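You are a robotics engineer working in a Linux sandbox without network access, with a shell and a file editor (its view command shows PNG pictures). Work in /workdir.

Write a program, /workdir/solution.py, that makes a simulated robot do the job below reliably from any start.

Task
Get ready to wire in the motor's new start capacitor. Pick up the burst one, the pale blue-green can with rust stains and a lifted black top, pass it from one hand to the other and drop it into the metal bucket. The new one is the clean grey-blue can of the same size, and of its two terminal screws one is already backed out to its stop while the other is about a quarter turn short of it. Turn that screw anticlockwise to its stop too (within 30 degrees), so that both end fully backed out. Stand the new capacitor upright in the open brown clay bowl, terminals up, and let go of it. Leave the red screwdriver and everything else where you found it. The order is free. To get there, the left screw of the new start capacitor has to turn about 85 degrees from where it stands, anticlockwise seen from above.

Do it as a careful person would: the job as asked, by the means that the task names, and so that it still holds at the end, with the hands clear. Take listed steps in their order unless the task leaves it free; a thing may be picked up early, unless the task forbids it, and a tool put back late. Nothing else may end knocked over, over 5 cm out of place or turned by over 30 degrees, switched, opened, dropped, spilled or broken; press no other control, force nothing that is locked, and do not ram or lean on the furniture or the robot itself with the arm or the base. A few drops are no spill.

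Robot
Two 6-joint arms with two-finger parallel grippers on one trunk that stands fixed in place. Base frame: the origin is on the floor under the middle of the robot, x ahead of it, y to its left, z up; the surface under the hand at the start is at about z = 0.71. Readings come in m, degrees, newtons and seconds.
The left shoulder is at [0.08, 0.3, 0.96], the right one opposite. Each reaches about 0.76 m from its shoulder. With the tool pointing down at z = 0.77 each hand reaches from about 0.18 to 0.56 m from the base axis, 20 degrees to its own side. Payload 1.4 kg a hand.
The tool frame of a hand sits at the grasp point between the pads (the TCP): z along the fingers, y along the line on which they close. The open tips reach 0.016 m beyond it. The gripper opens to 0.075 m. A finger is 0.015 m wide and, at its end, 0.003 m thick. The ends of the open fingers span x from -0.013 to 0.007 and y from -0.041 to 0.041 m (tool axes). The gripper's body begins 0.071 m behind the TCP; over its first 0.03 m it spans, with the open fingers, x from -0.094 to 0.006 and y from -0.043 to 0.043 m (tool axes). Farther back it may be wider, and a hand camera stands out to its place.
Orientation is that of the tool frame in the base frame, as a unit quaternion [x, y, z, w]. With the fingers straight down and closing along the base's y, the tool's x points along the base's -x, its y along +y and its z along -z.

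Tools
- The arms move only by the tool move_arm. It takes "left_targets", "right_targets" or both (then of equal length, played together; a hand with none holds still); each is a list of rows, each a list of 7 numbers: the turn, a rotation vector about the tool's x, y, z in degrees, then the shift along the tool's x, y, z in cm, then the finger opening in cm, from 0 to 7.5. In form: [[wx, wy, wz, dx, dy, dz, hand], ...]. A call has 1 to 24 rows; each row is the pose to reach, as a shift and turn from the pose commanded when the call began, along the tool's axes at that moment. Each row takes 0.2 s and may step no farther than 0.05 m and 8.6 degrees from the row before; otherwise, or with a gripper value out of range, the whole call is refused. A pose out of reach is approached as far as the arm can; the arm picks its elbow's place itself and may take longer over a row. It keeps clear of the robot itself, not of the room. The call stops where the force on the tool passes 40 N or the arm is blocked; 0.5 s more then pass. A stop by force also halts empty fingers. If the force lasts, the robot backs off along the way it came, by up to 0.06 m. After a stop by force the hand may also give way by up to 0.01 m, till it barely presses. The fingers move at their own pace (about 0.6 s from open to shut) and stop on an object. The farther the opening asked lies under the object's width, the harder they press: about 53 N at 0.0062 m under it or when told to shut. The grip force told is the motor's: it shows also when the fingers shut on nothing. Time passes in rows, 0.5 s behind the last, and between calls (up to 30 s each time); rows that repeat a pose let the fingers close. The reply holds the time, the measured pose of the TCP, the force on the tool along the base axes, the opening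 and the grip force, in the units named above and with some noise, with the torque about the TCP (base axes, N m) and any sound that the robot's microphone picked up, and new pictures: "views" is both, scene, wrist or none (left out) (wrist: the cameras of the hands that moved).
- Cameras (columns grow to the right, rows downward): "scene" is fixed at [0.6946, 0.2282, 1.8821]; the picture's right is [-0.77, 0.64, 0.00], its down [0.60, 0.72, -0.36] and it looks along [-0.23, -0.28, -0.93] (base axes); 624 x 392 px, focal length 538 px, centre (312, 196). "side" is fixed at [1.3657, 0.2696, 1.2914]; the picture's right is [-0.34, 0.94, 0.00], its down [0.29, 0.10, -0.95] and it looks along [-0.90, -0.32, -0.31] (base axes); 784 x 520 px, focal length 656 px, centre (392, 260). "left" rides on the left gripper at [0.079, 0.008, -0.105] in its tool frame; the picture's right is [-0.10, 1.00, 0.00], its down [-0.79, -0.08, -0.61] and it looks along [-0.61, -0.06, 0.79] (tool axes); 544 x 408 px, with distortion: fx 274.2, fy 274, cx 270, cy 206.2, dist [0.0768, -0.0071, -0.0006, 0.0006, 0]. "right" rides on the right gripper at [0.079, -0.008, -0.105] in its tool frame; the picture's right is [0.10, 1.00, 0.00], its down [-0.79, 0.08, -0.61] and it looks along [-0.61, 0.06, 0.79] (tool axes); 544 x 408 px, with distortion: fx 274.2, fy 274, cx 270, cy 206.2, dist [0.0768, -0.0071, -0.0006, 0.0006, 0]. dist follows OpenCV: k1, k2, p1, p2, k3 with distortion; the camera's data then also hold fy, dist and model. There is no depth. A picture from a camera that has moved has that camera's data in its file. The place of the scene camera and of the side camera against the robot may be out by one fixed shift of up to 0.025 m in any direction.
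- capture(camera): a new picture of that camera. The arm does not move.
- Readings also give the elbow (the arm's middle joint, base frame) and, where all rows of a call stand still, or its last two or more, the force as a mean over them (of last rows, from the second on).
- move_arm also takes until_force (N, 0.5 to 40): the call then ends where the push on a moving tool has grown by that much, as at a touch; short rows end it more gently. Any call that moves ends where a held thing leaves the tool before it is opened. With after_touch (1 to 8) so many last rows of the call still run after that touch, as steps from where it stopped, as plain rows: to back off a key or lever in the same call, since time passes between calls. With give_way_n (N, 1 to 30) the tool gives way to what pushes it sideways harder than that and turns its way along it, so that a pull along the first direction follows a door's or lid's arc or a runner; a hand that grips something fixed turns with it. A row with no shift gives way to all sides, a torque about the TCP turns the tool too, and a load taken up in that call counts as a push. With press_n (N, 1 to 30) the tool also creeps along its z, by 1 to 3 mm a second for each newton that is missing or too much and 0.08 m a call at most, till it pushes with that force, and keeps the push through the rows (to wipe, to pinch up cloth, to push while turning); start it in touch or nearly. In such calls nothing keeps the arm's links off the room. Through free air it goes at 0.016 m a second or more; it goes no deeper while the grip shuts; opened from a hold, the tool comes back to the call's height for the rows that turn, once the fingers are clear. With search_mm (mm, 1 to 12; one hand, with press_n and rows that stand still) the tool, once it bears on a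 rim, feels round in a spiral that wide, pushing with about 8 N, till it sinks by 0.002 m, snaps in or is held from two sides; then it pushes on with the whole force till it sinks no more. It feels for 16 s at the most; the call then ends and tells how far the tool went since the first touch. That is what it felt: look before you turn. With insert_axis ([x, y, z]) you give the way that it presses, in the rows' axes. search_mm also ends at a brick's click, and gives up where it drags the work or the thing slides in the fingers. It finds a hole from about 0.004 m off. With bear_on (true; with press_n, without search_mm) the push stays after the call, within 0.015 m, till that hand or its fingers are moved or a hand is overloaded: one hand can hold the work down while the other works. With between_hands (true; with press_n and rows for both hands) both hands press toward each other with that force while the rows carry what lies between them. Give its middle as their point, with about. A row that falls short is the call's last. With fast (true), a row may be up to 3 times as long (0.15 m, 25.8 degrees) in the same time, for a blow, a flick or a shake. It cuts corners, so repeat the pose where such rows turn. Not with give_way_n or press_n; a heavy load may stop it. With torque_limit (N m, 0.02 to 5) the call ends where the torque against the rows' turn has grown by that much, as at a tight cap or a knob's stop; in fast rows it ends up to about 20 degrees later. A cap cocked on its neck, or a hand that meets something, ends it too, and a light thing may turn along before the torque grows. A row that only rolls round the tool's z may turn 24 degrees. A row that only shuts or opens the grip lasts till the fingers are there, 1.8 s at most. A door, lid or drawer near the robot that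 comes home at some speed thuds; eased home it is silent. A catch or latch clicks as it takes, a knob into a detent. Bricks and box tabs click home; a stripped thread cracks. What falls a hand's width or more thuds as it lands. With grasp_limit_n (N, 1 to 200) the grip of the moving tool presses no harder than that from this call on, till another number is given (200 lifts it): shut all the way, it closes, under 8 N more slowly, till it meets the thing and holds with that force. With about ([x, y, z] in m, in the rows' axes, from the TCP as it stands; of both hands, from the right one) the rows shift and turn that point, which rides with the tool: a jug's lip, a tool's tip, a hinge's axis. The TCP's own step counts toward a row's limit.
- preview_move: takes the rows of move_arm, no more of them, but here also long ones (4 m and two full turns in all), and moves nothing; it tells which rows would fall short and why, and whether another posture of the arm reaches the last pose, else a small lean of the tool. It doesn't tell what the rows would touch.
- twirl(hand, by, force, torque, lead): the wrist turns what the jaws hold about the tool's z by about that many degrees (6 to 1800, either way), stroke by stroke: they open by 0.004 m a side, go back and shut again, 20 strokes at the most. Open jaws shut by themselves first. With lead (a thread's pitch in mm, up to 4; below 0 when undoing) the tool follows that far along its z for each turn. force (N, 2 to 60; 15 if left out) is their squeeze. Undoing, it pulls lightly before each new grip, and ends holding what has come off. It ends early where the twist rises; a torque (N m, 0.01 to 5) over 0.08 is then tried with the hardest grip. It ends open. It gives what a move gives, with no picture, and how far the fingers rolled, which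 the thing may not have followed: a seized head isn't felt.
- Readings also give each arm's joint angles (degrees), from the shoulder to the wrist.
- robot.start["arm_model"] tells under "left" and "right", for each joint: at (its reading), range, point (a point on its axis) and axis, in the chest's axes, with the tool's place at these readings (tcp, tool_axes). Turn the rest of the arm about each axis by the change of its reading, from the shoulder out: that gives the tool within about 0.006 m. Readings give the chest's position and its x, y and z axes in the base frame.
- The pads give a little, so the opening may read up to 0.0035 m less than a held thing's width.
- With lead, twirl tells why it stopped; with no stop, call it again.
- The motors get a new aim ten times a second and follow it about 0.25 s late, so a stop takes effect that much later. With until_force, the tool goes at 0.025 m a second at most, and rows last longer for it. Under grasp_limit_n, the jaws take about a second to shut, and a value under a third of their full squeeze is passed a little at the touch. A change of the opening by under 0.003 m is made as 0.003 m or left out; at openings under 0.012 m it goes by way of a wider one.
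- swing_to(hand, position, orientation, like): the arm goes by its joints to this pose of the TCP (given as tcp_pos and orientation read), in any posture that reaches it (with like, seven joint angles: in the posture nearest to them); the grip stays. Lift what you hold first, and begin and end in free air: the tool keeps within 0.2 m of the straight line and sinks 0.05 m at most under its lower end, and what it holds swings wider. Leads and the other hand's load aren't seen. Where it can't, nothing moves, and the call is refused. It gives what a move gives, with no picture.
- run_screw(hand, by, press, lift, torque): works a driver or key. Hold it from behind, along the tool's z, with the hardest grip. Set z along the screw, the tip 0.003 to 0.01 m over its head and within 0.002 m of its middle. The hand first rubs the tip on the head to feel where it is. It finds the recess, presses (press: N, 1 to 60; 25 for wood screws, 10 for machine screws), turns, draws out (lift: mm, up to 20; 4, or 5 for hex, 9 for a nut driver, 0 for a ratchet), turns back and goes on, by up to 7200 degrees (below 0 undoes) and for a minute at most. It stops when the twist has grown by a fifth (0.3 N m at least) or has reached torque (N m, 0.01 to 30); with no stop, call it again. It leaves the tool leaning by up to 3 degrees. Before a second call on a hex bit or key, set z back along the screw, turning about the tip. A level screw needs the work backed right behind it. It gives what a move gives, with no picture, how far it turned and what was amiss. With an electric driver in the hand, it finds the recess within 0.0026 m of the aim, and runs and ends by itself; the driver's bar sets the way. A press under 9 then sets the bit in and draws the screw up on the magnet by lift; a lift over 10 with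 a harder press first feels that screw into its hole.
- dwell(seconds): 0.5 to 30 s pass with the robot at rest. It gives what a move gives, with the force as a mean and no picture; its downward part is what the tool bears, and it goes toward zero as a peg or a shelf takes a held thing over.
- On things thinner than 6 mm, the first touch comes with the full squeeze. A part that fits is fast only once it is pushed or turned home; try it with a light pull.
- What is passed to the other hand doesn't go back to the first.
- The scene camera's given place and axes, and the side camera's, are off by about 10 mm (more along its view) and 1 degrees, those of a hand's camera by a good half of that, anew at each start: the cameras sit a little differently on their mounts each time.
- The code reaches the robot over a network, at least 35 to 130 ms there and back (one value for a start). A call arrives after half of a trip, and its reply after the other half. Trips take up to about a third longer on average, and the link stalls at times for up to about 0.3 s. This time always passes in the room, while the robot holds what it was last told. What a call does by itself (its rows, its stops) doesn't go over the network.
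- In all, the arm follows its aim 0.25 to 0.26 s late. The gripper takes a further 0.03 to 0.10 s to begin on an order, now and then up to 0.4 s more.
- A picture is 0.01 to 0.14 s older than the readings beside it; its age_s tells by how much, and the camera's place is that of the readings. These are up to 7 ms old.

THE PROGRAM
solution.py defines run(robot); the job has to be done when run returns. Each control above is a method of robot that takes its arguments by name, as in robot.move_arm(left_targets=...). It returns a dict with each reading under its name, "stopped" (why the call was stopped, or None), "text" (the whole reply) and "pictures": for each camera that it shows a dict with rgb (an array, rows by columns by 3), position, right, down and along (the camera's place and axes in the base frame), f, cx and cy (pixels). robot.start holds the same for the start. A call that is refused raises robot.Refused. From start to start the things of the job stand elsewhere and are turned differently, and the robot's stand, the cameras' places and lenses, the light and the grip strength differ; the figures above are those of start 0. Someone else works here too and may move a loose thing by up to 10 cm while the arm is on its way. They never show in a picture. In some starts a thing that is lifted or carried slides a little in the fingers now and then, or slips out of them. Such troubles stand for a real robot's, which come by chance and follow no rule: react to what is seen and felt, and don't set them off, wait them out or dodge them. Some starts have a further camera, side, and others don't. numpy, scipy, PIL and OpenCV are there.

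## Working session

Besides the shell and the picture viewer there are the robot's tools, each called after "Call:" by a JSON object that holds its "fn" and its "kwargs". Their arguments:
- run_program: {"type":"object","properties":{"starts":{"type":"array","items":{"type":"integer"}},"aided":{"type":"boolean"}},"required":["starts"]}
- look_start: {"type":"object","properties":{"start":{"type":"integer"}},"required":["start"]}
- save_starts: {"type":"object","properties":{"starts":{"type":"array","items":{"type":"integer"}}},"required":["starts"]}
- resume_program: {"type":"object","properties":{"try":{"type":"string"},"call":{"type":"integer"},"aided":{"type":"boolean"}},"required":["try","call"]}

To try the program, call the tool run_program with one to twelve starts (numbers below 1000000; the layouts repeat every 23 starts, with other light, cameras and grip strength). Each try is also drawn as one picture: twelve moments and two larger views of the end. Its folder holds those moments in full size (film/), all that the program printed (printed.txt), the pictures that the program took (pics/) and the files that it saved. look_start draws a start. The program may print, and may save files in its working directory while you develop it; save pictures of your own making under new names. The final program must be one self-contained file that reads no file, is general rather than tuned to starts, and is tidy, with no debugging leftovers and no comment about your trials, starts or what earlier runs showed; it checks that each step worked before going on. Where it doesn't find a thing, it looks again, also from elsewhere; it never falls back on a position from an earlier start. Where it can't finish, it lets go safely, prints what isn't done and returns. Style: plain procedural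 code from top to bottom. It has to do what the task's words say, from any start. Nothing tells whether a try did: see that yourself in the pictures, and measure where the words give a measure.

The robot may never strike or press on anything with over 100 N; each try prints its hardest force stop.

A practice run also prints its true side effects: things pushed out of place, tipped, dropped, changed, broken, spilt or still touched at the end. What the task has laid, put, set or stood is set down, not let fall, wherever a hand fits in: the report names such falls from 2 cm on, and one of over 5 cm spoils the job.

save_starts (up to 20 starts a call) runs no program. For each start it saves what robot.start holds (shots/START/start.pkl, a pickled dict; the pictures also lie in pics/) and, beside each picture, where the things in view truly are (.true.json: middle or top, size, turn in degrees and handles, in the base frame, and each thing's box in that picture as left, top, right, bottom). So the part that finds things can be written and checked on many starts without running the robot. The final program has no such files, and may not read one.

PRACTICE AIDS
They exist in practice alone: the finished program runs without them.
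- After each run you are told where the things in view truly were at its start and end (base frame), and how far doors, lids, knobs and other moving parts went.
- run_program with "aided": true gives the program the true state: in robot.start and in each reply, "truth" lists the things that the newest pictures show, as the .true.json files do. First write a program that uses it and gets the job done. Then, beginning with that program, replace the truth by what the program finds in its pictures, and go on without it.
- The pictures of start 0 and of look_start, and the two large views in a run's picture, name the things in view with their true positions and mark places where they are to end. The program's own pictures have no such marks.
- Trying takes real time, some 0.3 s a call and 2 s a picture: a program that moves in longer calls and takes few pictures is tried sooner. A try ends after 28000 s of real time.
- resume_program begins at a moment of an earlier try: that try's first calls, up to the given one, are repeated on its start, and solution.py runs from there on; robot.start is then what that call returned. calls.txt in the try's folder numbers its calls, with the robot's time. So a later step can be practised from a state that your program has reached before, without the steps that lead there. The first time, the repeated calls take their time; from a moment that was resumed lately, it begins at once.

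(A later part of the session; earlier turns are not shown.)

```bash
cd /workdir; cat dev/src/b.py
```

```text
# ---------------------------------------------------------------- cameras

def camera_pose(picture):
    return frame(picture["position"], [picture["right"], picture["down"], picture["along"]])


def project(cam, points):
    local = apply(inv(cam["pose"]), points)
    x, y = np.moveaxis(np.clip(local[..., :2] / np.maximum(local[..., 2:], 1e-3), -2, 2), -1, 0)
    k1, k2, p1, p2, k3 = cam["distortion"]
    r = x * x + y * y
    gain = 1 + r * (k1 + r * (k2 + r * k3))
    return cam["centre"] + cam["focal"] * np.stack(
        [x * gain + 2 * p1 * x * y + p2 * (r + 2 * x * x),
         y * gain + 2 * p2 * x * y + p1 * (r + 2 * y * y)], -1)


def sample(image, pixels):
    pixels = pixels.astype(np.float32)
    return cv2.remap(image, pixels[..., 0], pixels[..., 1], cv2.INTER_LINEAR, borderValue=0)


def visible(cam, pixels):
    return sample(cam["clear"], pixels) > 0.99


def cover(cam, points, margin, value=0):
    """Mark the part of the picture that these points span as hidden."""
    hull = cv2.convexHull(project(cam, points).round().astype(np.int32))
    cv2.fillConvexPoly(cam["clear"], hull, value)
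    cv2.polylines(cam["clear"], [hull], True, value, 2 * int(margin) + 1)


def view(job, name):
    """A new picture with its corrected camera, and the robot's own parts marked as hidden."""
    picture = job["robot"].capture(camera=name)["pictures"][name]
    rgb = np.asarray(picture["rgb"], np.float32)
    cam = {"pose": camera_pose(picture), "rgb": rgb, "log": np.log(rgb + 12),
           "clear": np.ones(rgb.shape[:2], np.float32),
           "focal": np.array([picture["f"], picture.get("fy", picture["f"])]),
           "centre": np.array([picture["cx"], picture["cy"]]),
           "distortion": picture.get("dist", np.zeros(5))}
    if name in HANDS:
        tool = cam["tool"] = cam["pose"] @ inv(job["mount"][name])
        cam["pose"] = shifted(tool[:3, :3] @ job["offset"][name]) @ cam["pose"]
        for finger in both_sides(FINGER, opening_of(job, name)):
            cover(cam, apply(tool, finger), 4)
        cam["clear"][int(project(cam, apply(tool, np.array([0.006, 0, -0.06])))[1]):] = 0
        return cam
    cam["pose"] = shifted(job["offset"][name]) @ cam["pose"]
    scale = cam["focal"][0] / (place(cam["pose"])[2] - 1.0)
    for hand in HANDS:
        tool, links, _ = forward(job["arm"][hand], joint_angles(job, hand))
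        for k in range(1, 5):
            cover(cam, links[k:k + 2], 0.05 * scale)
        for part in (both_sides(FINGER, opening_of(job, hand)), both_sides(PALM)):
            cover(cam, apply(tool, part.reshape(-1, 3)), 0.008 * scale)
        if job["held"][hand] is not None:
            cover(cam, apply(tool @ job["held"][hand], can_points(8)), 0.005 * scale)
    return cam


def find_fingertip(shade, pixel, span):
    """The topmost point of the dark finger within span of this pixel."""
    zoom = 4
    x, y = np.maximum(np.round(pixel).astype(int) - span, 0)
    window = cv2.resize(shade[y:y + 2 * span + 24, x:x + 2 * span], None, fx=zoom, fy=zoom,
                        interpolation=cv2.INTER_CUBIC)
    dark = window <= (1 + np.percentile(window, 3)) / 2
    _, parts, sizes, _ = cv2.connectedComponentsWithStats(dark.astype(np.uint8))
    rows, columns = np.nonzero(parts == sizes[1:, cv2.CC_STAT_AREA].argmax() + 1)
    top = rows < rows.min() + 2 * zoom
    return np.array([x, y]) + (np.array([columns[top].mean(), rows[top].mean()]) + 0.5) / zoom - 0.5


def calibrate(job, hand):
    """Find where the hand's camera really sits, from the fingertips at two openings."""
    for spot in BARE_SPOTS[hand]:
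        tool = pointing(spot, heading(outwards(job, hand, spot)), 0)
        if not reachable(job, hand, [tool]):
            continue
        travel(job, hand, tool)
        shots = []
        for opening in (OPEN, 0.016):
            tips = both_sides(FINGERTIP, set_grip(job, hand, opening))
            cam = view(job, hand)
            shots.append((cam, apply(cam["tool"], tips), cam["rgb"].mean(2) + 5))
        set_grip(job, hand, OPEN)
        found, shift = [], 0
        for (cam, tips, grey), (_, _, other), span in zip(shots, shots[::-1], (45, 16)):
            change = grey / other / np.median((grey / other)[:140])
            shade = np.minimum(np.maximum(change, grey / np.median(grey[100:150])), 1)
            expected = project(cam, tips)
            found.append([find_fingertip(shade, pixel + shift, span) for pixel in expected])
            shift = np.mean(found[-1] - expected, 0)

        def miss(x):
            return np.ravel([project(dict(cam, pose=shifted(cam["tool"][:3, :3] @ x[:3] / 1000)
                                          @ cam["pose"] @ turned(UP * x[3])), tips) - pixels
                             for (cam, tips, _), pixels in zip(shots, found)])

        fit = least_squares(miss, np.zeros(4))
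        trace("calibrate", hand, fit.x, fit.fun)
        if np.abs(fit.fun).max() < 1.2 and norm(fit.x[:3]) < 35:
            job["offset"][hand] = job["offset"][hand] + fit.x[:3] / 1000
            return
    raise RuntimeError(f"the {hand} camera can't make out its fingertips")


# ---------------------------------------------------------------- fitting shapes to pictures

def vertex(before, at, after):
    """Where the parabola through three samples peaks, from the middle one."""
    return np.clip(0.5 * (before - after) / np.minimum(before - 2 * at + after, -1e-6), -1, 1)


def normals(pixels):
    along = unit(np.roll(pixels, -1, 0) - np.roll(pixels, 1, 0))
    return np.c_[along[:, 1], -along[:, 0]]


def find_edges(cam, pixels, across, span, blue, contrast):
    """The best edge within span pixels across each point: its place, if found, if in sight.

    An edge scores by how much bluer its inside is and by its plain contrast, with these weights.
    """
    steps = np.arange(-span - 2, span + 2.1, 0.5)
    lines = pixels[:, None] + steps[:, None] * across[:, None]
    along = across[:, None, ::-1] * [1, -1]
    colours = sum(sample(cam["log"], lines + k * along) for k in (-1.5, -0.5, 0.5, 1.5)) / 4
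    colours = (colours[:, :-2] + colours[:, 1:-1] + colours[:, 2:]) / 3
    change = colours[:, :-4] - colours[:, 4:]
    clear = visible(cam, lines)
    score = blue * (change[..., 2] - change[..., 0]) + contrast * norm(change, axis=2).clip(0, 1)
    score *= clear[:, :-6] & clear[:, 6:]
    best = (score * np.exp(-0.2 * (steps[3:-3] / span) ** 2)).argmax(1).clip(1, score.shape[1] - 2)
    before, at, after = (score[np.arange(len(best)), best + k] for k in (-1, 0, 1))
    offset = steps[best + 3] + 0.5 * vertex(before, at, after)
    in_sight = clear[:, np.abs(steps) < 2.6].all(1)
    return pixels + offset[:, None] * across, in_sight & (at > 0.04), in_sight


def adjust(cam, pose, points, pixels, across, slack):
    """Move the pose so that its points fall on the pixels, measured along across."""
    def moved(x):
        return shifted(x[:3] / 100) @ pose @ turned(x[3:] * 6)

    def miss(x):
        return ((project(cam, apply(moved(x), points)) - pixels) * across).sum(1)

    x = np.zeros(6)
    rates = np.array([miss(probe / 100) - miss(x) for probe in np.eye(6)]).T * 100
    for _ in range(8):
        off = miss(x)
        weighted = rates.T / (slack ** 2 + off ** 2)
        x -= np.linalg.solve(weighted @ rates + np.eye(6), weighted @ off + x)
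    return moved(x), np.abs(miss(x))


def can_outline(cam, can):
    """Points of the can that lie on its outline, their pixels and the outward directions."""
    points = can_points(72)
    local = apply(inv(cam["pose"]) @ can, points)
    flat = local[:, :2] / np.maximum(local[:, 2:], 1e-3)
    hull = cv2.convexHull(flat.astype(np.float32), returnPoints=False)[:, 0]
    corners = points[np.r_[hull, hull[0]]]
    way = np.r_[0, np.cumsum(norm(np.diff(corners, axis=0), axis=1))]
    even = np.linspace(0, way[-1], 120, endpoint=False)
    points = np.stack([np.interp(even, way, corners[:, k]) for k in range(3)], 1)
    pixels = project(cam, apply(can, points))
    return points, pixels, normals(pixels)


def fit_outline(cam, can, spans):
    """Fit the can to its outline. Gives its pose and the share of the outline that agrees."""
    for span in spans:
        points, pixels, across = can_outline(cam, can)
        edges, found, in_sight = find_edges(cam, pixels, across, span, 1, 0.12 if span < 8 else 0)
        if found.sum() < 20:
            return can, 0
        can, miss = adjust(cam, can, points[found], edges[found], across[found], max(span / 4, 0.7))
    return can, (miss < 1.2).sum() / max(in_sight.sum(), 50)


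def best_fit(cam, can):
    """Fit the outline from close by and from afar, and give the best fit."""
    fits = [fit_outline(cam, can, (6, 3, 2))]
    if fits[0][1] < 0.9:
        fits += [fit_outline(cam, can @ shifted([x, 0, 0]), (20, 12, 6, 3, 2))
                 for x in (0, -0.014, 0.014)]
    return max(fits, key=lambda fit: fit[1])


def fit_rim(cam, pose, radii):
    """Fit a rim's two edges. Gives its pose and the share of them that agrees."""
    points = np.concatenate([circle(radius, 60) for radius in radii])
    for span in (3, 3, 2, 2):
        pixels = project(cam, apply(pose, points))
        across = np.r_[normals(pixels[:60]), normals(pixels[60:])]
        edges, found, in_sight = find_edges(cam, pixels, across, span, 0, 0.6)
        if found.sum() < 30:
            return pose, 0
        pose, miss = adjust(cam, pose, points[found], edges[found], across[found], 0.7)
    return pose, (miss < 0.8).sum() / max(in_sight.sum(), 80)


def label_ink():
    """The whole label, unrolled: rows run round the can, columns along it."""
    packed = np.frombuffer(zlib.decompress(base64.b85decode(LABEL)), np.uint8)
    block = ((packed[:, None] >> np.array([6, 4, 2, 0])) & 3).reshape(96, 76).astype(np.float32)
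    first, second, upper = (np.pad(block / 3, ((0, 0), (k, 78 - k))) for k in (0, 1, 78))
    return cv2.GaussianBlur((first + second) / 2 + upper, (0, 0), 0.7)


def label_point(row, column):
    angle, x = np.broadcast_arrays((row - 47.5) * LABEL_ARC, LABEL_START + LABEL_CELL * column)
    return np.stack([x, CAN_RADIUS * np.sin(angle), CAN_RADIUS * np.cos(angle)], -1)


def unroll(cam, can, rows, columns):
    """The ink seen on the can's side, over the label and so many cells beyond; where it's seen."""
    points = label_point(np.arange(-rows, 96 + rows)[:, None], np.arange(-columns, 154 + columns))
    pixels = project(cam, apply(can, points))
    eye = place(inv(can) @ cam["pose"])
    facing = (unit(points * [0, 1, 1]) * unit(eye - points)).sum(-1)
    seen = (facing > 0.3) & visible(cam, pixels) & (np.abs(points[..., 0] + 0.0035) < 0.042)
    grey = sample(cam["rgb"], pixels)[..., 1]
    paper = cv2.morphologyEx(cv2.blur(grey, (2, 2)), cv2.MORPH_CLOSE, np.ones((1, 23)))
    return np.clip(1 - grey / (cv2.blur(paper, (15, 1)) + 5), 0, 1) * seen, seen


def match_label(cam, can, label):
    """Look for the label all round the can. Gives the best likeness and the pose that it means."""
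    rows, columns = 157, 24
    ink, seen = unroll(cam, can, rows, columns)
    ink, label = cv2.GaussianBlur(ink, (0, 0), 1.3) * seen, cv2.GaussianBlur(label, (0, 0), 1.3)
    seen, ones = seen.astype(np.float32), np.ones_like(label)

    def sums(a, b):
        return cv2.matchTemplate(a, b, cv2.TM_CCORR)

    count, a, b = sums(seen, ones) + 1, sums(ink, ones), sums(seen, label)
    spread = (sums(ink * ink, ones) - a * a / count) * (sums(seen, label * label) - b * b / count)
    likeness = (sums(ink, label) - a * b / count) / np.sqrt(np.maximum(spread, 1))
    likeness *= np.sqrt(np.clip(count / 4000, 0, 1))
    row, column = np.unravel_index(likeness.argmax(), likeness.shape)
    return likeness[row, column], (can @ shifted([(column - columns) * LABEL_CELL, 0, 0])
                                   @ turned([np.degrees((rows - row) * LABEL_ARC), 0, 0]))


def label_marks(cam, can, label, span):
    """Points of the label and the pixels where the print round them is found."""
    ink, seen = unroll(cam, can, span, span)
    points, found, size = [], [], 24
    for row, column in itertools.product(range(0, 73, 12), range(0, 131, 13)):
        patch = label[row:row + size, column:column + size]
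        if patch.std() < 0.06 or seen[row + span:, column + span:][:size, :size].mean() < 0.99:
            continue
        window = ink[row:row + size + 2 * span, column:column + size + 2 * span]
        score = cv2.matchTemplate(window, patch, cv2.TM_CCOEFF_NORMED)
        i, j = np.unravel_index(score.argmax(), score.shape)
        if score[i, j] > 0.55 and 0 < i < 2 * span and 0 < j < 2 * span:
            middle = np.array([row, column]) + (size - 1) / 2
            off = [i + vertex(*score[i - 1:i + 2, j]), j + vertex(*score[i, j - 1:j + 2])]
            points.append(label_point(*middle))
            found.append(label_point(*(middle + off - span)))
    return np.reshape(points, (-1, 3)), project(cam, apply(can, np.reshape(found, (-1, 3))))


def read_label(cam, can):
    """The new can's exact pose from its label, either way round, or None if it doesn't show."""
    label = label_ink()
    likeness, can = max((match_label(cam, can @ turned(UP * flip), label) for flip in (0, 180)),
                        key=lambda match: match[0])
    if likeness < 0.55:
        trace("label unlike", likeness)
        return None
    for span in (6, 4, 3):
        marks, pixels = label_marks(cam, can, label, span)
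        if len(marks) < 12:
            trace("label few marks", likeness, len(marks))
            return None
        points, outline, across = can_outline(cam, can)
        edges, found, _ = find_edges(cam, outline, across, 3, 1, 0.12)
        can, miss = adjust(cam, can, np.r_[marks, marks, points[found]],
                           np.r_[pixels, pixels, edges[found]],
                           np.r_[np.repeat(np.eye(2), len(marks), 0), 0.3 * across[found]], 0.3)
    trace("label", likeness, len(marks), np.median(miss[:2 * len(marks)]))
    return can if np.median(miss[:2 * len(marks)]) < 0.2 else None


def without_label(cam, can):
    """The can's pose with its label turned away.

    The end with the terminals is the uneven one, and print at one edge shows the way to the label.
    """
    eye = place(cam["pose"]) - place(can)
    can = frame_along(place(can), can[:3, 0] * np.sign(can[:3, 0] @ eye), eye)
    end = np.array([circle(radius, 16)[:, ::-1] + [x, 0, 0]
                    for radius in (0.004, 0.008, 0.012) for x in (0.05, 0.054, 0.058)])
    pixels = project(cam, apply(can, end))
    greys = sample(cam["log"], pixels).mean(2)[visible(cam, pixels)]
    trace("end", len(greys), np.ptp(np.percentile(greys, (5, 90))) if len(greys) else 0)
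    if len(greys) < 50 or np.ptp(np.percentile(greys, (5, 90))) < 0.55:
        can = can @ turned(UP * 180)
    inked = (unroll(cam, can, 16, 0)[0] > 0.15).sum(1)
    trace("inked", inked[:64].sum(), inked[64:].sum())
    return can @ turned([120 if inked[:64].sum() > inked[64:].sum() + 25 else -120, 0, 0])


def slot_angle(cam, can):
    """How far the left screw's slot is from lying along the can, and how clearly it shows."""
    angles = np.arange(-90, 90, 5)
    strip = sheet(np.linspace(-0.0024, 0.0024, 9), np.arange(-8, 9) * 0.0003, 0)
    depths = []
    for angle in angles:
        points = apply(can @ shifted(LEFT_SCREW) @ turned(UP * angle), strip)
        grey = sample(cam["log"], project(cam, points)).mean(2)
        depths.append(np.percentile((grey[:-8] + grey[8:]) / 2 - grey[4:-4], 30, axis=1).max())
    return angles[np.argmax(depths)], max(depths)


# ---------------------------------------------------------------- finding things

def from_above(cam, height):
    pixels = project(cam, np.dstack([GRID, np.full(GRID.shape[:2], height)]))
    return sample(cam["log"], pixels), visible(cam, pixels)


def filtered(image, kernel):
    return cv2.filter2D(image.astype(np.float32), -1, kernel.astype(np.float32),
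                        borderType=cv2.BORDER_CONSTANT)


def bench_colour(cam):
    colours, seen = from_above(cam, TABLE)
    near = seen & (GRID[..., 0] > 0.28) & (GRID[..., 0] < 0.8) & (np.abs(GRID[..., 1]) < 0.4)
    colours = colours[near & (colours.max(2) < GLARE)]
    if len(colours) < 50:
        return np.median(cam["log"], (0, 1))
    return np.median(colours[colours[:, 1] >= np.median(colours[:, 1])], 0)


def find_rim(cam, height, radii, near, within=0.125):
    """The best rim of this size: how much of it is an edge, and its pose.

    A short arc fits many things, so a small rim that may be anywhere must be nearly all in sight.
    """
    colours, seen = from_above(cam, height)
    seen = cv2.erode(seen.astype(np.float32), np.ones((4, 4)))
    gx, gy = np.gradient(cv2.GaussianBlur(colours, (0, 0), 0.6), axis=(0, 1))
    weight = seen / ((gx * gx + gy * gy).sum(2) + 0.004)
    cells = int(radii[1] / CELL) + 3
    x, y = np.mgrid[-cells:cells + 1, -cells:cells + 1] * CELL
    ring = sum(np.exp(-0.5 * ((np.hypot(x, y) - radius) / 0.003) ** 2) for radius in radii)
    ring, twice = ring / ring.sum(), 2 * np.arctan2(y, x)
    score = (filtered((gx * gx - gy * gy).sum(2) * weight, ring * np.cos(twice))
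             + filtered(2 * (gx * gy).sum(2) * weight, ring * np.sin(twice)))
    score /= np.maximum(filtered(seen, ring), 0.85 if near is None and radii[1] < 0.1 else 0.6)
    score *= IN_REACH if near is None else norm(GRID - place(near)[:2], axis=2) < within
    i, j = np.array(np.unravel_index(score[1:-1, 1:-1].argmax(), np.subtract(score.shape, 2))) + 1
    off = CELL * np.array([vertex(*score[i - 1:i + 2, j]), vertex(*score[i, j - 1:j + 2])])
    return score[i, j], shifted(np.r_[GRID[i, j] + off, height])


def blue_patches(cam, count):
    """The poses of lying cans that would best explain the bluish patches on the bench."""
    colours, seen = from_above(cam, TABLE + 0.032)
    colours = colours - bench_colour(cam)
    blue = (np.clip(colours[..., 2] - colours[..., 0], 0, 0.35)
            * np.clip((colours[..., 1] + 0.9) / 0.4, 0, 1) * seen)
    x, y = np.mgrid[-22:23, -22:23] * CELL
    yaws, scores = np.arange(0, 180, 15), []
    for yaw in np.radians(yaws):
        u, v = np.abs([x * np.cos(yaw) + y * np.sin(yaw), y * np.cos(yaw) - x * np.sin(yaw)])
        inner = (u < 0.046) & (v < 0.022)
        outer = (u < 0.075) & (v < 0.046) & ((u > 0.058) | (v > 0.03))
        scores.append(filtered(blue, inner / inner.sum() - outer / outer.sum()))
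    best, yaw, cans = np.max(scores, 0) * (GRID[..., 0] < 0.86), yaws[np.argmax(scores, 0)], []
    while len(cans) < count and best.max() > 0.05:
        cell = np.unravel_index(best.argmax(), best.shape)
        cans.append(shifted(np.r_[GRID[cell], TABLE + CAN_RADIUS]) @ turned(UP * yaw[cell]))
        best[norm(GRID - GRID[cell], axis=2) < 0.045] = 0
    return cans


def can_tint(cam, can):
    """How much bluer and how much greener than the bench the can is."""
    facing = frame_along(place(can), can[:3, 0], place(cam["pose"]) - place(can))
    spots = sheet(np.linspace(-0.04, 0.04, 17), np.linspace(-0.015, 0.015, 7), 0.02)
    pixels = project(cam, apply(facing, spots))
    colours = sample(cam["log"], pixels)[visible(cam, pixels)]
    colours = colours[colours.max(1) < GLARE] - bench_colour(cam)
    if len(colours) < 10:
        return 0.0, 0.0
    blue, green = colours @ [-1, 0, 1], colours @ [-0.5, 1, -0.5]
    paint = blue >= np.median(blue)
    return np.median(blue[paint]), np.median(green[paint])


def upright(position):
    return frame_along(np.r_[position[:2], TABLE + CAN_HALF], UP, [-1, 0, 0])


def identify(job, cam, name, can):
    """The full pose of this fitted can if it is the named one, else None."""
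    blue, green = can_tint(cam, can)
    labelled = read_label(cam, can)
    trace("identify", name, blue, green, labelled is not None)
    if labelled is not None:
        return labelled if name == "new" else None
    looks_burst = green > 0.025 and not job["binned"]
    return without_label(cam, can) if blue > 0.08 and looks_burst == (name == "burst") else None


def lying(can):
    return abs(can[2, 0]) < 0.25 and place(can)[2] < TABLE + 0.045


def in_bowl(job, can):
    return apart(can, job["seen"]["bowl"]) < 0.04


def settled(job, can):
    """The can's pose, let down on the bench or the bowl's floor, and put level if it lies."""
    if lying(can):
        can = frame_along(place(can), can[:3, 0] * [1, 1, 0], can[:3, 2])
    floor = RIMS["bowl"][0] - BOWL_DEPTH if in_bowl(job, can) else TABLE
    return lifted(can, np.clip(floor - apply(can, can_points(24))[:, 2].min(), -0.02, 0.02))


def view_past_bowl(job, hand):
    """A picture from the hand, with what lies behind the bowl's near wall marked as hidden."""
    cam, bowl = view(job, hand), job["seen"]["bowl"]
    clear, (height, (inner, outer)) = cam["clear"].copy(), RIMS["bowl"]
    if apply(inv(cam["pose"]), place(bowl))[2] > 0.1:
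        foot = circle(0.045, 24) - UP * (height - TABLE)
        cover(cam, apply(bowl, np.r_[circle(outer, 24), foot]), 0)
        cover(cam, apply(bowl, circle(inner - 0.004, 24)), 0, value=1)
        cam["clear"] *= clear
    return cam


def measure_can(job, name, guess):
    """The named can's pose as the right hand's camera sees it, near the guess, or None."""
    cam = view_past_bowl(job, "right")
    patches = blue_patches(cam, 3)
    starts = [guess] + patches + [upright(place(patch)) for patch in patches]
    fits = [best_fit(cam, start) for start in starts]
    fits = [(can, share, norm(place(can) - place(guess))) for can, share in fits]
    for can, share, away in sorted(fits, key=lambda fit: 3 * fit[2] - fit[1]):
        could_rest = lying(can) or abs(can[2, 0]) > 0.96 or in_bowl(job, can)
        on_bench = away < 0.25 and -0.01 < place(can)[2] - TABLE < 0.11
        if on_bench and share > (0.62 if could_rest else 0.85):
            trace("outline", name, place(guess), place(can), share)
            can = identify(job, cam, name, can)
            if can is not None:
                return can
    return None


def track_can(job, hand, can):
    """The can's pose by a closer look; if its outline is vague, that only centres the fingers."""
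    cam = view_past_bowl(job, hand)
    now, share = best_fit(cam, can)
    shift, across = place(now) - place(can), cam["tool"][:3, 1]
    trace("track", share, shift, now[:3, 0] @ can[:3, 0])
    if share < 0.5 or norm(shift) > 0.035:
        if in_bowl(job, can):
            return can
        raise RuntimeError("the can isn't where it was")
    if share < 0.85 or now[:3, 0] @ can[:3, 0] < 0.95:
        return shifted(across * (shift @ across)) @ can
    return frame_along(place(now), now[:3, 0], can[:3, 2])


def measure_held(job, hand):
    """Bring up to date how the can sits between the fingers."""
    if not holds_can(job, hand):
        raise RuntimeError(f"the {hand} hand doesn't hold the can")
    cam = view(job, hand)
    held = job["held"][hand]
    starts = [cam["tool"] @ turned([0, pivot, 0]) @ held for pivot in (0, 12, -12)]
    for start, spans in itertools.product(starts, ((6, 3, 2), (24, 12, 6, 3, 2))):
        can, share = fit_outline(cam, start, spans)
        labelled = read_label(cam, can) if job["holding"] == "new" else None
        now = inv(cam["tool"]) @ (can if labelled is None else labelled)
        between_pads = abs(place(now)[1]) < 0.005 and abs(now[1, 0]) < 0.12
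        trace("held", hand, share, place(now), now[:3, 0], place(held), held[:3, 0])
        sure = share > 0.6 or labelled is not None
        if sure and between_pads and now[:3, 0] @ held[:3, 0] > 0.5:
            job["held"][hand] = now
            return


def measure_offered(job, guess, side):
    """The pose of the can in the right hand as the left hand's camera sees it, or None.

    The errors of both arms add up here, so the search is wide.
    """
    cam = view(job, "left")
    shifts = itertools.product((0, -0.018, 0.018, -0.036, 0.036), repeat=2)
    fits = [fit_outline(cam, shifted(cam["pose"][:3, :2] @ shift) @ guess, (20, 12, 6, 3, 2))
            for shift in shifts]
    can = max(fits, key=lambda fit: fit[1] - 2 * norm(place(fit[0]) - place(guess)))[0]
    can = frame_along(place(can), can[:3, 0], guess[:3, 2])
    for finger in both_sides(FINGER, 2 * CAN_RADIUS):
        cover(cam, apply(can @ inv(side), finger), 0)
    can, share = best_fit(cam, can)
    trace("taking", place(can), can[:3, 0], place(guess), share)
    if share < 0.5 or norm(place(can) - place(guess)) > 0.06 or can[:3, 0] @ guess[:3, 0] < 0.9:
        return None
    return frame_along(place(can), can[:3, 0], guess[:3, 2])


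def measure_rim(job, hand, name, near):
    """How much of a rim shows to the hand's camera, and where its middle is.

    The rim is level, so a lean in the fit is the hand's own and is taken out.
    """
    cam, (height, radii) = view(job, hand), RIMS[name]
    rims = (find_rim(cam, height + 0.012 * k, radii, near)[1] for k in (0, -1, 1, -2, 2))
    rim, share = max((fit_rim(cam, rim, radii) for rim in rims), key=lambda fit: fit[1])
    trace("rim", name, place(rim), rim[:3, 2], share)
    origin = place(cam["tool"])
    return share, origin + apply(turn_onto(rim[:3, 2], UP), place(rim) - origin)


def search_rim(job, name):
    """Look for the bowl or the bucket with the camera of the hand on its side of the bench."""
    hand, fits = "left" if name == "bucket" else "right", []
    for lookout in LOOKOUTS[hand]:
        travel(job, hand, pointing(*lookout))
        fits.append(measure_rim(job, hand, name, None))
    park(job, hand)
    share, (x, y, _) = max(fits, key=lambda fit: fit[0])
    if share < 0.42:
        raise RuntimeError(f"the {name} can't be seen")
    job["seen"][name], job["sighting"][name] = shifted([x, y, RIMS[name][0]]), view(job, "scene")


def sight_rim(job, name, near):
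    """Look for the bowl or the bucket with the scene camera. Tells whether it showed clearly."""
    cam = view(job, "scene")
    score, rim = find_rim(cam, *RIMS[name], near)
    trace("sight", name, score, place(rim))
    if score > 0.43:
        job["seen"][name], job["sighting"][name] = rim, cam
    return score > 0.43


def then_and_now(job, name, radii):
    """Colours on circles in a rim, at its last sighting and now, and where both are in sight."""
    cams = job["sighting"][name], view(job, "scene")
    rings = np.array([circle(radius, 120) for radius in radii])
    pixels = project(cams[0], apply(job["seen"][name], rings))
    then, now = (sample(cam["log"], pixels) for cam in cams)
    return then, now, visible(cams[0], pixels) & visible(cams[1], pixels)


def still_there(job, name):
    """Whether as much of the bowl or the bucket as the arm leaves in sight looks as it did."""
    inner, outer = RIMS[name][1]
    *colours, seen = then_and_now(job, name, np.arange(inner - 0.01, outer + 0.006, 0.002))
    seen = seen[2:] & seen[:-2]
    then, now = (unit(np.clip(c[2:] - c[:-2], -0.4, 0.4)[seen].ravel()) for c in colours)
    trace("still", name, seen.mean(), then @ now)
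    return seen.mean() < 0.05 or then @ now > 0.7


def check_unmoved(job, name):
    """Raise if the bowl or the bucket looks moved, unless a second look has found it here."""
    doubted = job["doubted"].get(name)
    if (doubted is None or apart(doubted, job["seen"][name]) > 0.005) and not still_there(job, name):
        job["doubted"][name] = job["seen"][name]
        raise RuntimeError(f"the {name} isn't where it was")


def bucket_has_filled(job):
    """Whether a dark patch of about a can's size has turned up inside the bucket."""
    then, now, seen = then_and_now(job, "bucket", 0.12 * np.sqrt(np.linspace(0.01, 1, 50)))
    darker = (then - now).mean(2)[seen]
    trace("filled", seen.mean(), (darker > np.median(darker) + 0.3).sum())
    return seen.any() and (darker > np.median(darker) + 0.3).sum() > 60


def survey_rim(job, name):
    """Find the bowl or the bucket near where it was; else move the arms aside and look all over."""
    last = job["seen"].get(name)
    if last is None or not sight_rim(job, name, last):
        for hand in HANDS:
            park(job, hand)
        sighted = any(sight_rim(job, name, near) for near in (last, None))
        if not sighted and (last is None or not still_there(job, name)):
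            search_rim(job, name)
    return job["seen"][name]


def survey_cans(job, name, least_share=0.7):
    """Where the scene camera sees cans lying, the most like the named one first."""
    cam = view(job, "scene")
    if "bucket" in job["seen"]:
        bucket = np.r_[circle(0.145, 24), circle(0.1, 24) - UP * 0.26]
        cover(cam, apply(job["seen"]["bucket"], bucket), 1)
    ranked = []
    for can in blue_patches(cam, 6):
        share, (blue, green) = fit_outline(cam, can, (3, 2, 2))[1], can_tint(cam, can)
        trace("patch", place(can), share, blue, green)
        if share > least_share and blue > 0.12:
            ranked.append((share - 15 * abs(green - (0.036 if name == "burst" else 0.005)), can))
    return [can for _, can in sorted(ranked, key=lambda entry: -entry[0])]
```

```bash
cd /workdir; cat dev/src/c.py; cat dev/src/dev.py
```

```text
def look_at_can(job, name, guess):
    """Hold the right hand's camera over the guess, and give the named can's pose or None."""
    yaw = heading(outwards(job, "right", place(guess)))
    poses = (pointing(place(guess), yaw, pitch) @ shifted([distance / 3 - 0.04, 0, -distance])
             for pitch in (15, 25, 35, 45, 60) for distance in (0.12, 0.16, 0.2, 0.24))
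    pose = first_reachable(job, "right", poses)
    if pose is None or not succeeds(travel, job, "right", pose):
        return None
    return measure_can(job, name, guess)


def find_can(job, name):
    """Look for the can where it last was, then from the scene camera, then all over the bench."""
    def guesses():
        if name in job["seen"]:
            yield job["seen"][name]
            job["seen"].pop(name)
        park(job, "right")
        yield from survey_cans(job, name)[:3]
        for x, y in itertools.product((0.37, 0.52, 0.67), (-0.38, -0.2, -0.02, 0.16)):
            yield shifted([x, y, TABLE + CAN_RADIUS])

    for guess in guesses():
        can = look_at_can(job, name, guess)
        if can is not None and norm(place(can) - place(guess)) > 0.03:
            can = look_at_can(job, name, can)
        if can is not None:
            job["seen"] = {other: pose for other, pose in job["seen"].items()
                           if other in RIMS or norm(place(pose) - place(can)) > 0.04}
            job["seen"][name] = settled(job, can)
            trace("found", name, place(can), can[:3, 0], can[:3, 2])
            return job["seen"][name]
    raise RuntimeError(f"the {name} can isn't to be found")


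def measure_bowl(job):
    """Find the bowl with the right hand's camera, and put the scene camera right by it."""
    before = survey_rim(job, "bowl")
    yaw = heading(outwards(job, "right", place(before)))
    poses = (backed(pointing(place(before), yaw, pitch), distance)
             for distance in (0.14, 0.2, 0.26) for pitch in (35, 45, 55))
    for pose in poses:
        if not reachable(job, "right", [pose]):
            continue
        travel(job, "right", pose)
        share, centre = measure_rim(job, "right", "bowl", before)
        if share > 0.5:
            break
    else:
        raise RuntimeError("the hand's camera can't make out the bowl")
    park(job, "right")
    if norm(place(survey_rim(job, "bowl")) - place(before)) > 0.008:
        raise RuntimeError("the bowl was moved")
    trace("bowl centre", centre, centre - place(job["seen"]["bowl"]))
    error = (centre - place(job["seen"]["bowl"])) * [1, 1, 0]
    job["offset"]["scene"] += error
    job["seen"]["bowl"] = shifted(error) @ job["seen"]["bowl"]


# ---------------------------------------------------------------- handling cans

def facing_hand(job, hand, can):
    """The can's frame, rolled until its z points to where the hand comes from."""
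    side = UP if lying(can) else 0.3 * UP - outwards(job, hand, place(can))
    return frame_along(place(can), can[:3, 0], side)


def facing_palm(held):
    """The frame of a can in the tool's, rolled until its z points to the palm."""
    return frame_along(place(held), held[:3, 0], -UP)


def roll_from(reference, can):
    return heading((inv(reference) @ can)[1:3, 1])


def grasp_at(along, pitch, roll=0, flip=0):
    """A tool pose in a can's frame: so far along it, leaning along it and round it."""
    tool = turned([roll, 0, 0]) @ turned(UP * flip) @ pointing([along, 0, 0], 0, pitch)
    return backed(tool, 0.002 + 0.0003 * min(abs(roll), 20))


def first_grasp(job, hand, name, grasps):
    """The first of the grasps that brush other things least, if possible with reach to spare."""
    can = facing_hand(job, hand, job["seen"][name])
    choices = itertools.product((0, 0.008, 0.02), (EASY_ELBOW, BENT_ELBOW), grasps)
    for brush, elbow, grasp in choices:
        tools = [can @ grasp, backed(can @ grasp, 0.09)]
        if reachable(job, hand, tools, 0.066, elbow, targets=[name], brush=brush):
            return grasp
    return None


def any_grasp(job, hand, name):
    """A grasp round the middle, from the label's side as far as the bench allows."""
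    can = job["seen"][name]
    label = np.clip(roll_from(facing_hand(job, hand, can), can), -20, 20) * (name == "new")
    pitches = (10, 25, 40, 55, 70, -10, -25, -40)
    grasps = (grasp_at(along, pitch, roll, flip) @ turned(UP * twist)
              for twist in (0, 20, -20) for along in (0, 0.03, -0.03) for flip in (0, 180)
              for roll in (label, 0, 20, -20) for pitch in pitches)
    return first_grasp(job, hand, name, grasps)


def close_on(job, hand, can):
    """Shut the fingers on the can, which they draw square between them."""
    set_grip(job, hand, 0)
    if not holds_can(job, hand):
        raise RuntimeError(f"the {hand} hand missed the can")
    held = inv(tool_pose(job, hand)) @ can
    job["held"][hand] = frame_along(place(held) * [1, 0, 1], held[:3, 0] * [1, 0, 1], held[:3, 2])


def pick_up(job, hand, name, grasp):
    """Take the can from where it was last seen, looking at it twice more on the way down."""
    if grasp is None:
        raise RuntimeError(f"the {hand} hand can't get at the {name} can")
    can = job["seen"][name]
    set_grip(job, hand, OPEN if abs(grasp[2, 1]) < 0.1 else 0.066)
    travel(job, hand, backed(facing_hand(job, hand, can) @ grasp, 0.09))
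    for distance in (0.045, 0):
        can = track_can(job, hand, can)
        reach(job, hand, backed(facing_hand(job, hand, can) @ grasp, distance))
    close_on(job, hand, can)
    job["holding"] = name
    del job["seen"][name]
    rise(job, hand, 0.055)
    measure_held(job, hand)


def lay_down(job, hand):
    """Lay the held can on a free spot, as nearly label up and pointing ahead as the hand can."""
    name, held = job["holding"], job["held"][hand]
    side = facing_palm(held)
    tilt = np.clip(-roll_from(side, held), -20, 20) * (name == "new")
    tools = (shifted(WORK_SPOT + [0, y, 0]) @ turned(UP * (WORK_YAW + way * yaw))
             @ turned([roll, 0, 0]) @ inv(side)
             for yaw in range(0, 181, 15) for way in (1, -1) for y in (0, 0.09, 0.18)
             for roll in (tilt, tilt / 2, 0))
    tool = first_reachable(job, hand, tools, 0.06, opening=0.06, load=held)
    if tool is None:
        raise RuntimeError(f"there is no free spot for the {name} can")
    travel(job, hand, lifted(tool, 0.035))
    lower(job, hand, tool)
    let_go(job, hand, 0.062)
    job["seen"][name] = settled(job, tool_pose(job, hand) @ held)
    back_off(job, hand, 0.07)
    set_grip(job, hand, OPEN)


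def arrange(job, name, plan):
    """Lay the can, just found, afresh until plan(job) gives a way to go on with it."""
    for _ in range(8):
        way = plan(job)
        if way is not None:
            return way
        pick_up(job, "right", name, any_grasp(job, "right", name))
        lay_down(job, "right")
        find_can(job, name)
    raise RuntimeError(f"the {name} can won't lie as it is needed")


# ---------------------------------------------------------------- the burst can

def meeting_for(job, side):
    """Where the can should be for the hands to meet, when the right one holds it like this."""
    for berth, (spot, yaw) in itertools.product((0.05, 0.035, 0.025), MEETINGS):
        can = shifted(spot) @ turned(UP * yaw)
        giver, taker = can @ turned([GIVING_ROLL, 0, 0]) @ inv(side), can @ taking_grasp(side)
        giving, taking = [giver, backed(giver, 0.08)], [taker, backed(taker, 0.11)]
        if (reachable(job, "right", giving, targets=["burst"])
                and reachable(job, "left", taking, targets=["burst"], berth=berth)):
            return can
    return None


def taking_grasp(side):
    """The left hand's grasp, across the right one's and well along the can from it."""
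    along = max(place(inv(side))[0] - 0.052, -0.036)
    return turned([TAKING_ROLL, 0, 0]) @ pointing([along, 0, 0], 180, -5)


def passing_grasp(job):
    grasps = (grasp_at(0.028, pitch, 0, flip) for pitch in (10, 18, 25) for flip in (0, 180))
    return first_grasp(job, "right", "burst", grasps)


def pass_can(job):
    """Pick the burst can up by its far half and hand its near half to the left hand."""
    if job["held"]["right"] is not None:
        lay_down(job, "right")
    find_can(job, "burst")
    pick_up(job, "right", "burst", arrange(job, "burst", passing_grasp))
    held = job["held"]["right"]
    if held[0, 0] > 0:
        held = job["held"]["right"] = held @ turned(UP * 180)
    can = meeting_for(job, facing_palm(held))
    if can is None:
        raise RuntimeError("there is no room for the hands to meet")
    travel(job, "right", can @ turned([GIVING_ROLL, 0, 0]) @ inv(facing_palm(held)))
    travel(job, "left", backed(can @ taking_grasp(facing_palm(held)), 0.11))
    measure_held(job, "right")
    side = facing_palm(job["held"]["right"])
    if place(inv(side))[0] < 0.012:
        raise RuntimeError("the can has slid, so that too little of it is free")
    can = tool_pose(job, "right") @ side
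    for distance in (0.07, 0.035, 0):
        can = measure_offered(job, can, side)
        if can is None or not holds_can(job, "right"):
            raise RuntimeError("the left hand doesn't see the can in the right one")
        grasp = frame_along(place(can), can[:3, 0], UP) @ taking_grasp(side)
        reach(job, "left", backed(grasp, distance), 0.015)
    close_on(job, "left", can)
    let_go(job, "right")
    job["passed"] = True
    back_off(job, "right", 0.08)
    park(job, "right")


def in_bucket(job):
    """Whether the burst can left the hand over the bucket and shows in it, or not on the bench."""
    last = job["seen"].get("burst")
    if last is None or apart(last, job["seen"]["bucket"]) > RIMS["bucket"][1][1]:
        return False
    job["binned"] = bucket_has_filled(job) or len(survey_cans(job, "burst", 0.87)) < 2
    del job["seen"]["burst"]
    return job["binned"]


def bin_burst_can(job):
    """Get the burst can into the left hand by way of the right one, and drop it into the bucket."""
    if job["passed"] and job["held"]["left"] is None:
        if in_bucket(job):
            return
        find_can(job, "burst")
        park(job, "right")
        grasp = any_grasp(job, "left", "burst")
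        if grasp is not None:
            pick_up(job, "left", "burst", grasp)
    if job["held"]["left"] is None:
        survey_rim(job, "bucket")
        pass_can(job)
    measure_held(job, "left")
    mouth = place(survey_rim(job, "bucket"))
    out, held = outwards(job, "left", mouth), job["held"]["left"]
    spots = [mouth - short * out + UP * height
             for short in (0, 0.02, 0.04) for height in (0.085, 0.11, 0.14)]
    tools = (pointing(spot, heading(out), pitch) @ shifted(-place(held))
             for spot in spots for pitch in range(15, 91, 15))
    tool = first_reachable(job, "left", tools, 0.015, load=held)
    if tool is None:
        raise RuntimeError("the bucket is out of reach")
    travel(job, "left", lifted(tool, 0.015))
    check_unmoved(job, "bucket")
    if not holds_can(job, "left"):
        raise RuntimeError("the can slipped out on the way to the bucket")
    let_go(job, "left")
    job["seen"]["burst"] = shifted(mouth)
    park(job, "left")
    if not in_bucket(job):
        raise RuntimeError("the burst can is still on the bench")


# ---------------------------------------------------------------- the new can

def on_screw(can, lift=0.0, turn=0.0):
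    """The tool pose with the fingertips on either side of the left screw's head."""
    return can @ pointing(LEFT_SCREW + UP * lift, SCREW_YAW + turn, 0) @ shifted(-PINCH)


def screw_in_reach(job):
    can = job["seen"]["new"]
    tools = [on_screw(can, 0.045)] + [on_screw(can, 0.005, turn) for turn in (0, 35, 70, 110)]
    label_up = lying(can) and can[2, 2] > 0.9
    return can if label_up and reachable(job, "right", tools, 0.014, targets=["new"]) else None


def track_label(job, can, hold=None):
    """Read the new can's pose afresh: where it was, or where a tool with this hold has taken it.

    Gives it with the camera that saw it.
    """
    cam = view(job, "right")
    guesses = [can] if hold is None else [can, cam["tool"] @ inv(hold)]
    for refit, guess in itertools.product((False, True), guesses):
        now = read_label(cam, best_fit(cam, guess)[0] if refit else guess)
        if now is not None and norm(place(now) - place(guess)) < 0.025:
            return now, cam
    raise RuntimeError("the new can isn't where it was")


def pinch_screw(job, can):
    """Find the way down by the camera and shut the fingertips on the screw's head.

    Each correction comes down anew from above, so that the joints' friction acts the same way.
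    """
    set_grip(job, "right", 0.0115)
    travel(job, "right", on_screw(can, 0.045))
    can, cam = track_label(job, can)
    for lift, tolerance in ((0.025, 0.005), (0.008, 0.002), (0, [0.002, 0.002, 0.0009])):
        for _ in range(7):
            miss = inv(cam["tool"]) @ on_screw(can, lift)
            trace("servo", lift, 1000 * place(miss), turn_between(np.eye(4), miss))
            if (np.abs(place(miss)) < tolerance).all():
                break
            aim = job["aim"]["right"] @ miss
            follow(job, "right", [backed(aim, 0.018)] * 2 + [aim], 0.007, rest=2)
            can, cam = track_label(job, can)
        else:
            raise RuntimeError("the fingertips don't settle over the screw")
    width = set_grip(job, "right", 0, force=30)
    trace("pinch", width)
    if not 0.0045 < width < 0.0075:
        raise RuntimeError("the fingertips missed the screw's head")
    return can


def turn_screw(job):
    """Turn the left screw with the fingertips until it takes the can along, which is its stop."""
    if job["held"]["right"] is not None:
        lay_down(job, "right")
    find_can(job, "new")
    start, cam = track_label(job, pinch_screw(job, arrange(job, "new", screw_in_reach)))
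    can, hold, stroke, followed = start, inv(start) @ cam["tool"], 0, False
    while stroke < 107 and not followed and opening_of(job, "right") > 0.0045:
        step = min(np.clip((100 - job["turned"]) / 2.5, 7, 20), 112 - stroke)
        pivot = job["aim"]["right"] @ shifted(PINCH)
        follow(job, "right", [pivot @ turned(UP * -angle) @ shifted(-PINCH)
                              for angle in np.linspace(0, step, 6)[1:]], rest=2)
        can, cam = track_label(job, can, hold)
        stroke += step
        job["turned"] -= turn_between(hold, inv(can) @ cam["tool"])[2]
        hold, followed = inv(can) @ cam["tool"], turn_between(start, can)[2] > 5
        trace("turn", job["turned"], turn_between(start, can), opening_of(job, "right"))
    set_grip(job, "right", 0.013)
    follow(job, "right", [backed(job["aim"]["right"], 0.05)], 0.008, rest=2)
    can, cam = track_label(job, can)
    job["seen"]["new"] = settled(job, can)
    set_grip(job, "right", OPEN)
    slot, depth = slot_angle(cam, can)
    trace("slot", slot, depth, job["turned"])
    job["signs of stop"] += int(followed) + int(abs(slot) <= 15 and depth > 0.12)
    if job["signs of stop"] < (1 if job["turned"] > 75 else 3):
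        raise RuntimeError("the screw doesn't show yet that it is at its stop")


def clear_of_can(tool):
    return lifted(backed(tool, 0.06), 0.015)


def standing_pose(job, held):
    """The tool pose that stands the held can in the bowl, or None; how far off the middle it is.

    The can may lean a little as it is set down, since it rights itself.
    """
    floor = place(job["seen"]["bowl"]) - UP * BOWL_DEPTH
    out = outwards(job, "right", floor)
    choices = itertools.product((0, 0.005, 0.01, 0.015), (0, 3, -3, 6), (0, 15, -15))
    for short, lean, swing in choices:
        can = turned(UP * swing) @ frame_along(np.zeros(3), UP, -out) @ turned([0, lean, 0])
        tool = shifted(floor - short * out + UP * CAN_HALF) @ can @ inv(facing_palm(held))
        tools = [tool, lifted(tool, BOWL_DEPTH + 0.05), clear_of_can(tool)]
        if reachable(job, "right", tools, targets=["bowl", "new"]):
            return tool, short + 0.001 * abs(lean)
    return None, np.inf


def standing_grasp(job):
    """A grasp near the top with which the hand can stand the can nearest the bowl's middle."""
    grasps = [backed(grasp_at(0.03, pitch), 0.002) for pitch in (-18, -14, -10)]
    costs = [standing_pose(job, inv(grasp))[1] for grasp in grasps]
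    if min(costs) == np.inf:
        raise RuntimeError("the bowl is out of reach")
    order = [k for k in np.argsort(costs, kind="stable") if costs[k] < np.inf]
    return first_grasp(job, "right", "new", [grasps[k] for k in order])


def stands_in_bowl(job):
    """Whether the scene camera, or else the hand's, shows the new can upright in the bowl."""
    park(job, "right")
    bowl = survey_rim(job, "bowl")
    trace("top", find_rim(job["sighting"]["bowl"], *STANDING_TOP, bowl, 0.028)[0])
    if find_rim(job["sighting"]["bowl"], *STANDING_TOP, bowl, 0.028)[0] > 0.52:
        return True
    can = find_can(job, "new")
    trace("stands", place(can) - place(bowl), can[:3, 0])
    return in_bowl(job, can) and can[2, 0] > np.cos(np.radians(14))


def over_bowl(job):
    """The pose that stands the can in the bowl, by a new look at how it is held."""
    measure_held(job, "right")
    tool = standing_pose(job, job["held"]["right"])[0]
    if tool is None:
        lay_down(job, "right")
        raise RuntimeError("the bowl can't be reached with this hold")
    return tool


def stand_new_can(job):
    """Stand the new can in the bowl, terminals up, and see that it stays so."""
    if job["set down"] and stands_in_bowl(job):
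        return
    job["set down"] = False
    if job["held"]["right"] is not None and job["holding"] != "new":
        lay_down(job, "right")
    if job["held"]["right"] is None:
        find_can(job, "new")
        survey_rim(job, "bowl")
        pick_up(job, "right", "new", arrange(job, "new", standing_grasp))
    survey_rim(job, "bowl")
    travel(job, "right", lifted(over_bowl(job), BOWL_DEPTH + 0.05))
    tool = over_bowl(job)
    follow(job, "right", [corrected(job, "right", lifted(tool, BOWL_DEPTH + 0.02))], 0.01, rest=2)
    check_unmoved(job, "bowl")
    lower(job, "right", over_bowl(job))
    can = tool_pose(job, "right") @ job["held"]["right"]
    let_go(job, "right")
    job["seen"]["new"], job["set down"] = can, True
    follow(job, "right", [clear_of_can(job["aim"]["right"])], 0.012, rest=2)
    if not stands_in_bowl(job):
        raise RuntimeError("the new can doesn't stand in the bowl")


# ---------------------------------------------------------------- the job

def leave_bucket(job):
    """Lift the left hand, which may start in or by the bucket, straight up over its rim."""
    aim = job["aim"]["left"]
    if place(aim)[2] < 0.96:
        aim = lifted(aim, 0.96 - place(aim)[2])
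        follow(job, "left", [aim, lifted(aim, 0.09) @ turned([0, -25, 0])], 0.02)


def get_ready(job):
    """Lift the hands clear, find everything and put the cameras right."""
    if "bucket" not in job["seen"]:
        leave_bucket(job)
    survey_rim(job, "bucket")
    calibrate(job, "right")
    measure_bowl(job)
    survey_rim(job, "bucket")
    survey_rim(job, "bowl")
    job["seen"].update(zip(("burst", "new"), survey_cans(job, "burst")))
    calibrate(job, "left")
    park(job, "left")


def free_hand(job, hand):
    """Note where a lost can should be, open the fingers and back away from what they are at."""
    if job["held"][hand] is not None:
        x, y, _ = apply(tool_pose(job, hand), place(job["held"][hand]))
        job["seen"][job["holding"]] = shifted([x, y, TABLE + CAN_RADIUS])
        job["held"][hand] = None
    if job["grip"][hand] == 0:
        set_grip(job, hand, min(OPEN, opening_of(job, hand) + 0.007))
    away = backed(job["aim"][hand], 0.06)
    if place(away)[2] < 0.92 and reachable(job, hand, [away], targets=job["seen"]):
        back_off(job, hand, 0.06)
    set_grip(job, hand, OPEN)


def succeeds(step, job, *arguments):
    try:
        step(job, *arguments)
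    except (RuntimeError, ValueError, cv2.error, job["robot"].Refused) as mishap:
        print(f"{step.__name__}: {mishap}")
        return False
    return True


def recover(job):
    """After a mishap: keep hold of a can that is still held, and free and park the empty hands."""
    for hand in HANDS:
        if job["held"][hand] is not None and holds_can(job, hand):
            succeeds(measure_held, job, hand)
        else:
            succeeds(free_hand, job, hand)
            succeeds(park, job, hand)


def put_down(job):
    for hand in HANDS:
        if job["held"][hand] is not None:
            lay_down(job, hand)
        park(job, hand)


def attempt(job, step, tries):
    """Do a step, beginning it again after each mishap. Tells whether it got done."""
    for _ in range(tries):
        if succeeds(step, job):
            return True
        recover(job)
    return False


def run(robot):
    start = robot.start
    job = {"robot": robot, "reply": start, "seen": {}, "sighting": {}, "doubted": {},
           "holding": None, "passed": False, "binned": False,
           "turned": 0, "signs of stop": 0, "set down": False,
           "held": dict.fromkeys(HANDS), "grip": dict.fromkeys(HANDS, OPEN),
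           "arm": {hand: arm_model(start, hand) for hand in HANDS},
           "offset": {name: np.zeros(3) for name in (*HANDS, "scene")}}
    job["aim"] = {hand: tool_pose(job, hand) for hand in HANDS}
    job["mount"] = {hand: inv(job["aim"][hand]) @ camera_pose(start["pictures"][hand])
                    for hand in HANDS}
    ready = attempt(job, get_ready, 4)
    for step, outcome in ((bin_burst_can, "the burst capacitor is in the bucket"),
                          (turn_screw, "the new capacitor's left screw is backed out"),
                          (stand_new_can, "the new capacitor stands in the bowl")):
        if ready and attempt(job, step, TRIES):
            print("Done:", outcome)
        else:
            print("NOT done:", outcome)
            attempt(job, put_down, 3)
    attempt(job, put_down, 3)


# ---- development only
import pickle, sys, traceback, builtins
np.set_printoptions(precision=4, suppress=True, linewidth=220)
LOG, COUNT, TRUTH, SPY, LINES = [], [0], [None], [False], []
def note(*a): LINES.append(' '.join(str(x) for x in a))
def print(*a):
    note(*a); builtins.print(*a)
def trace(*a): note('   ', *[round(float(x), 4) if isinstance(x, (float, np.floating)) else x for x in a])
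_view, _run, _follow = view, run, follow
def view(job, name):
    cam = _view(job, name)
    keep = {k: v for k, v in cam.items() if k != 'log'}
    keep['rgb'] = cam['rgb'].astype(np.uint8); keep['clear'] = cam['clear'].astype(np.uint8)
    state = {k: pickle.loads(pickle.dumps(v)) for k, v in job.items() if k not in ('robot', 'reply', 'sighting')}
    state['sighting'] = {k: c['id'] for k, c in job['sighting'].items()}; cam['id'] = len(LOG)
    state['reply'] = {k: v for k, v in job['reply'].items() if k != 'pictures'}
    LOG.append((name, keep, state, TRUTH[0]))
    note(f'  view {len(LOG) - 1} {name} (call {COUNT[0]})')
    return cam
class Spy:
    def __init__(s, r): s.r, s.start, s.Refused = r, r.start, r.Refused
    def capture(s, **k):
        COUNT[0] += 1; rep = s.r.capture(**k); TRUTH[0] = rep.get('truth'); return rep
    def move_arm(s, **k):
        COUNT[0] += 1; rep = s.r.move_arm(**k)
        extra = [l for l in rep['text'].split('\n') if not l.startswith(('clock', 'left_', 'right_', 'chest', 'right joints', 'left joints', 'stops so far'))]
        if extra: note('  TEXT', ' | '.join(extra)[:330])
        return rep
def follow(job, hand, path, *a, **k):
    who = sys._getframe(1).f_code.co_name + '<' + sys._getframe(2).f_code.co_name
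    try: return _follow(job, hand, path, *a, **k)
    finally:
        r = job['reply']; t = tool_pose(job, hand)
        note(f"  {COUNT[0]} t{r['clock']} {hand[0]} {who} p", place(t).round(3), 'err', (1000 * (place(t) - place(job['aim'][hand]))).round(0), turn_between(job['aim'][hand], t).round(1), 'F', r[hand + '_wrist_force'], 'o', r[hand + '_opening'], 'q', joint_angles(job, hand).round(0))
        if SPY[0]:
            view(job, 'scene')
            th = TRUTH[0]['things'] if isinstance(TRUTH[0], dict) else TRUTH[0]
            if job['held'][hand] is not None:
                c = t @ job['held'][hand]; note('      est', place(c), c[:3, 0])
            for x in th or []:
                if x['name'] in ('new start capacitor', 'clay bowl'): note('      TRUE', x['name'], x['centre'], x['yaw'], x['tilt'], x['foot_top_z'])
def run(robot):
    try: _run(Spy(robot))
    except Exception: print(traceback.format_exc())
    finally:
        pickle.dump(LOG, open('log.pkl', 'wb')); open('trace.txt', 'w').write('\n'.join(LINES) + '\n')
```

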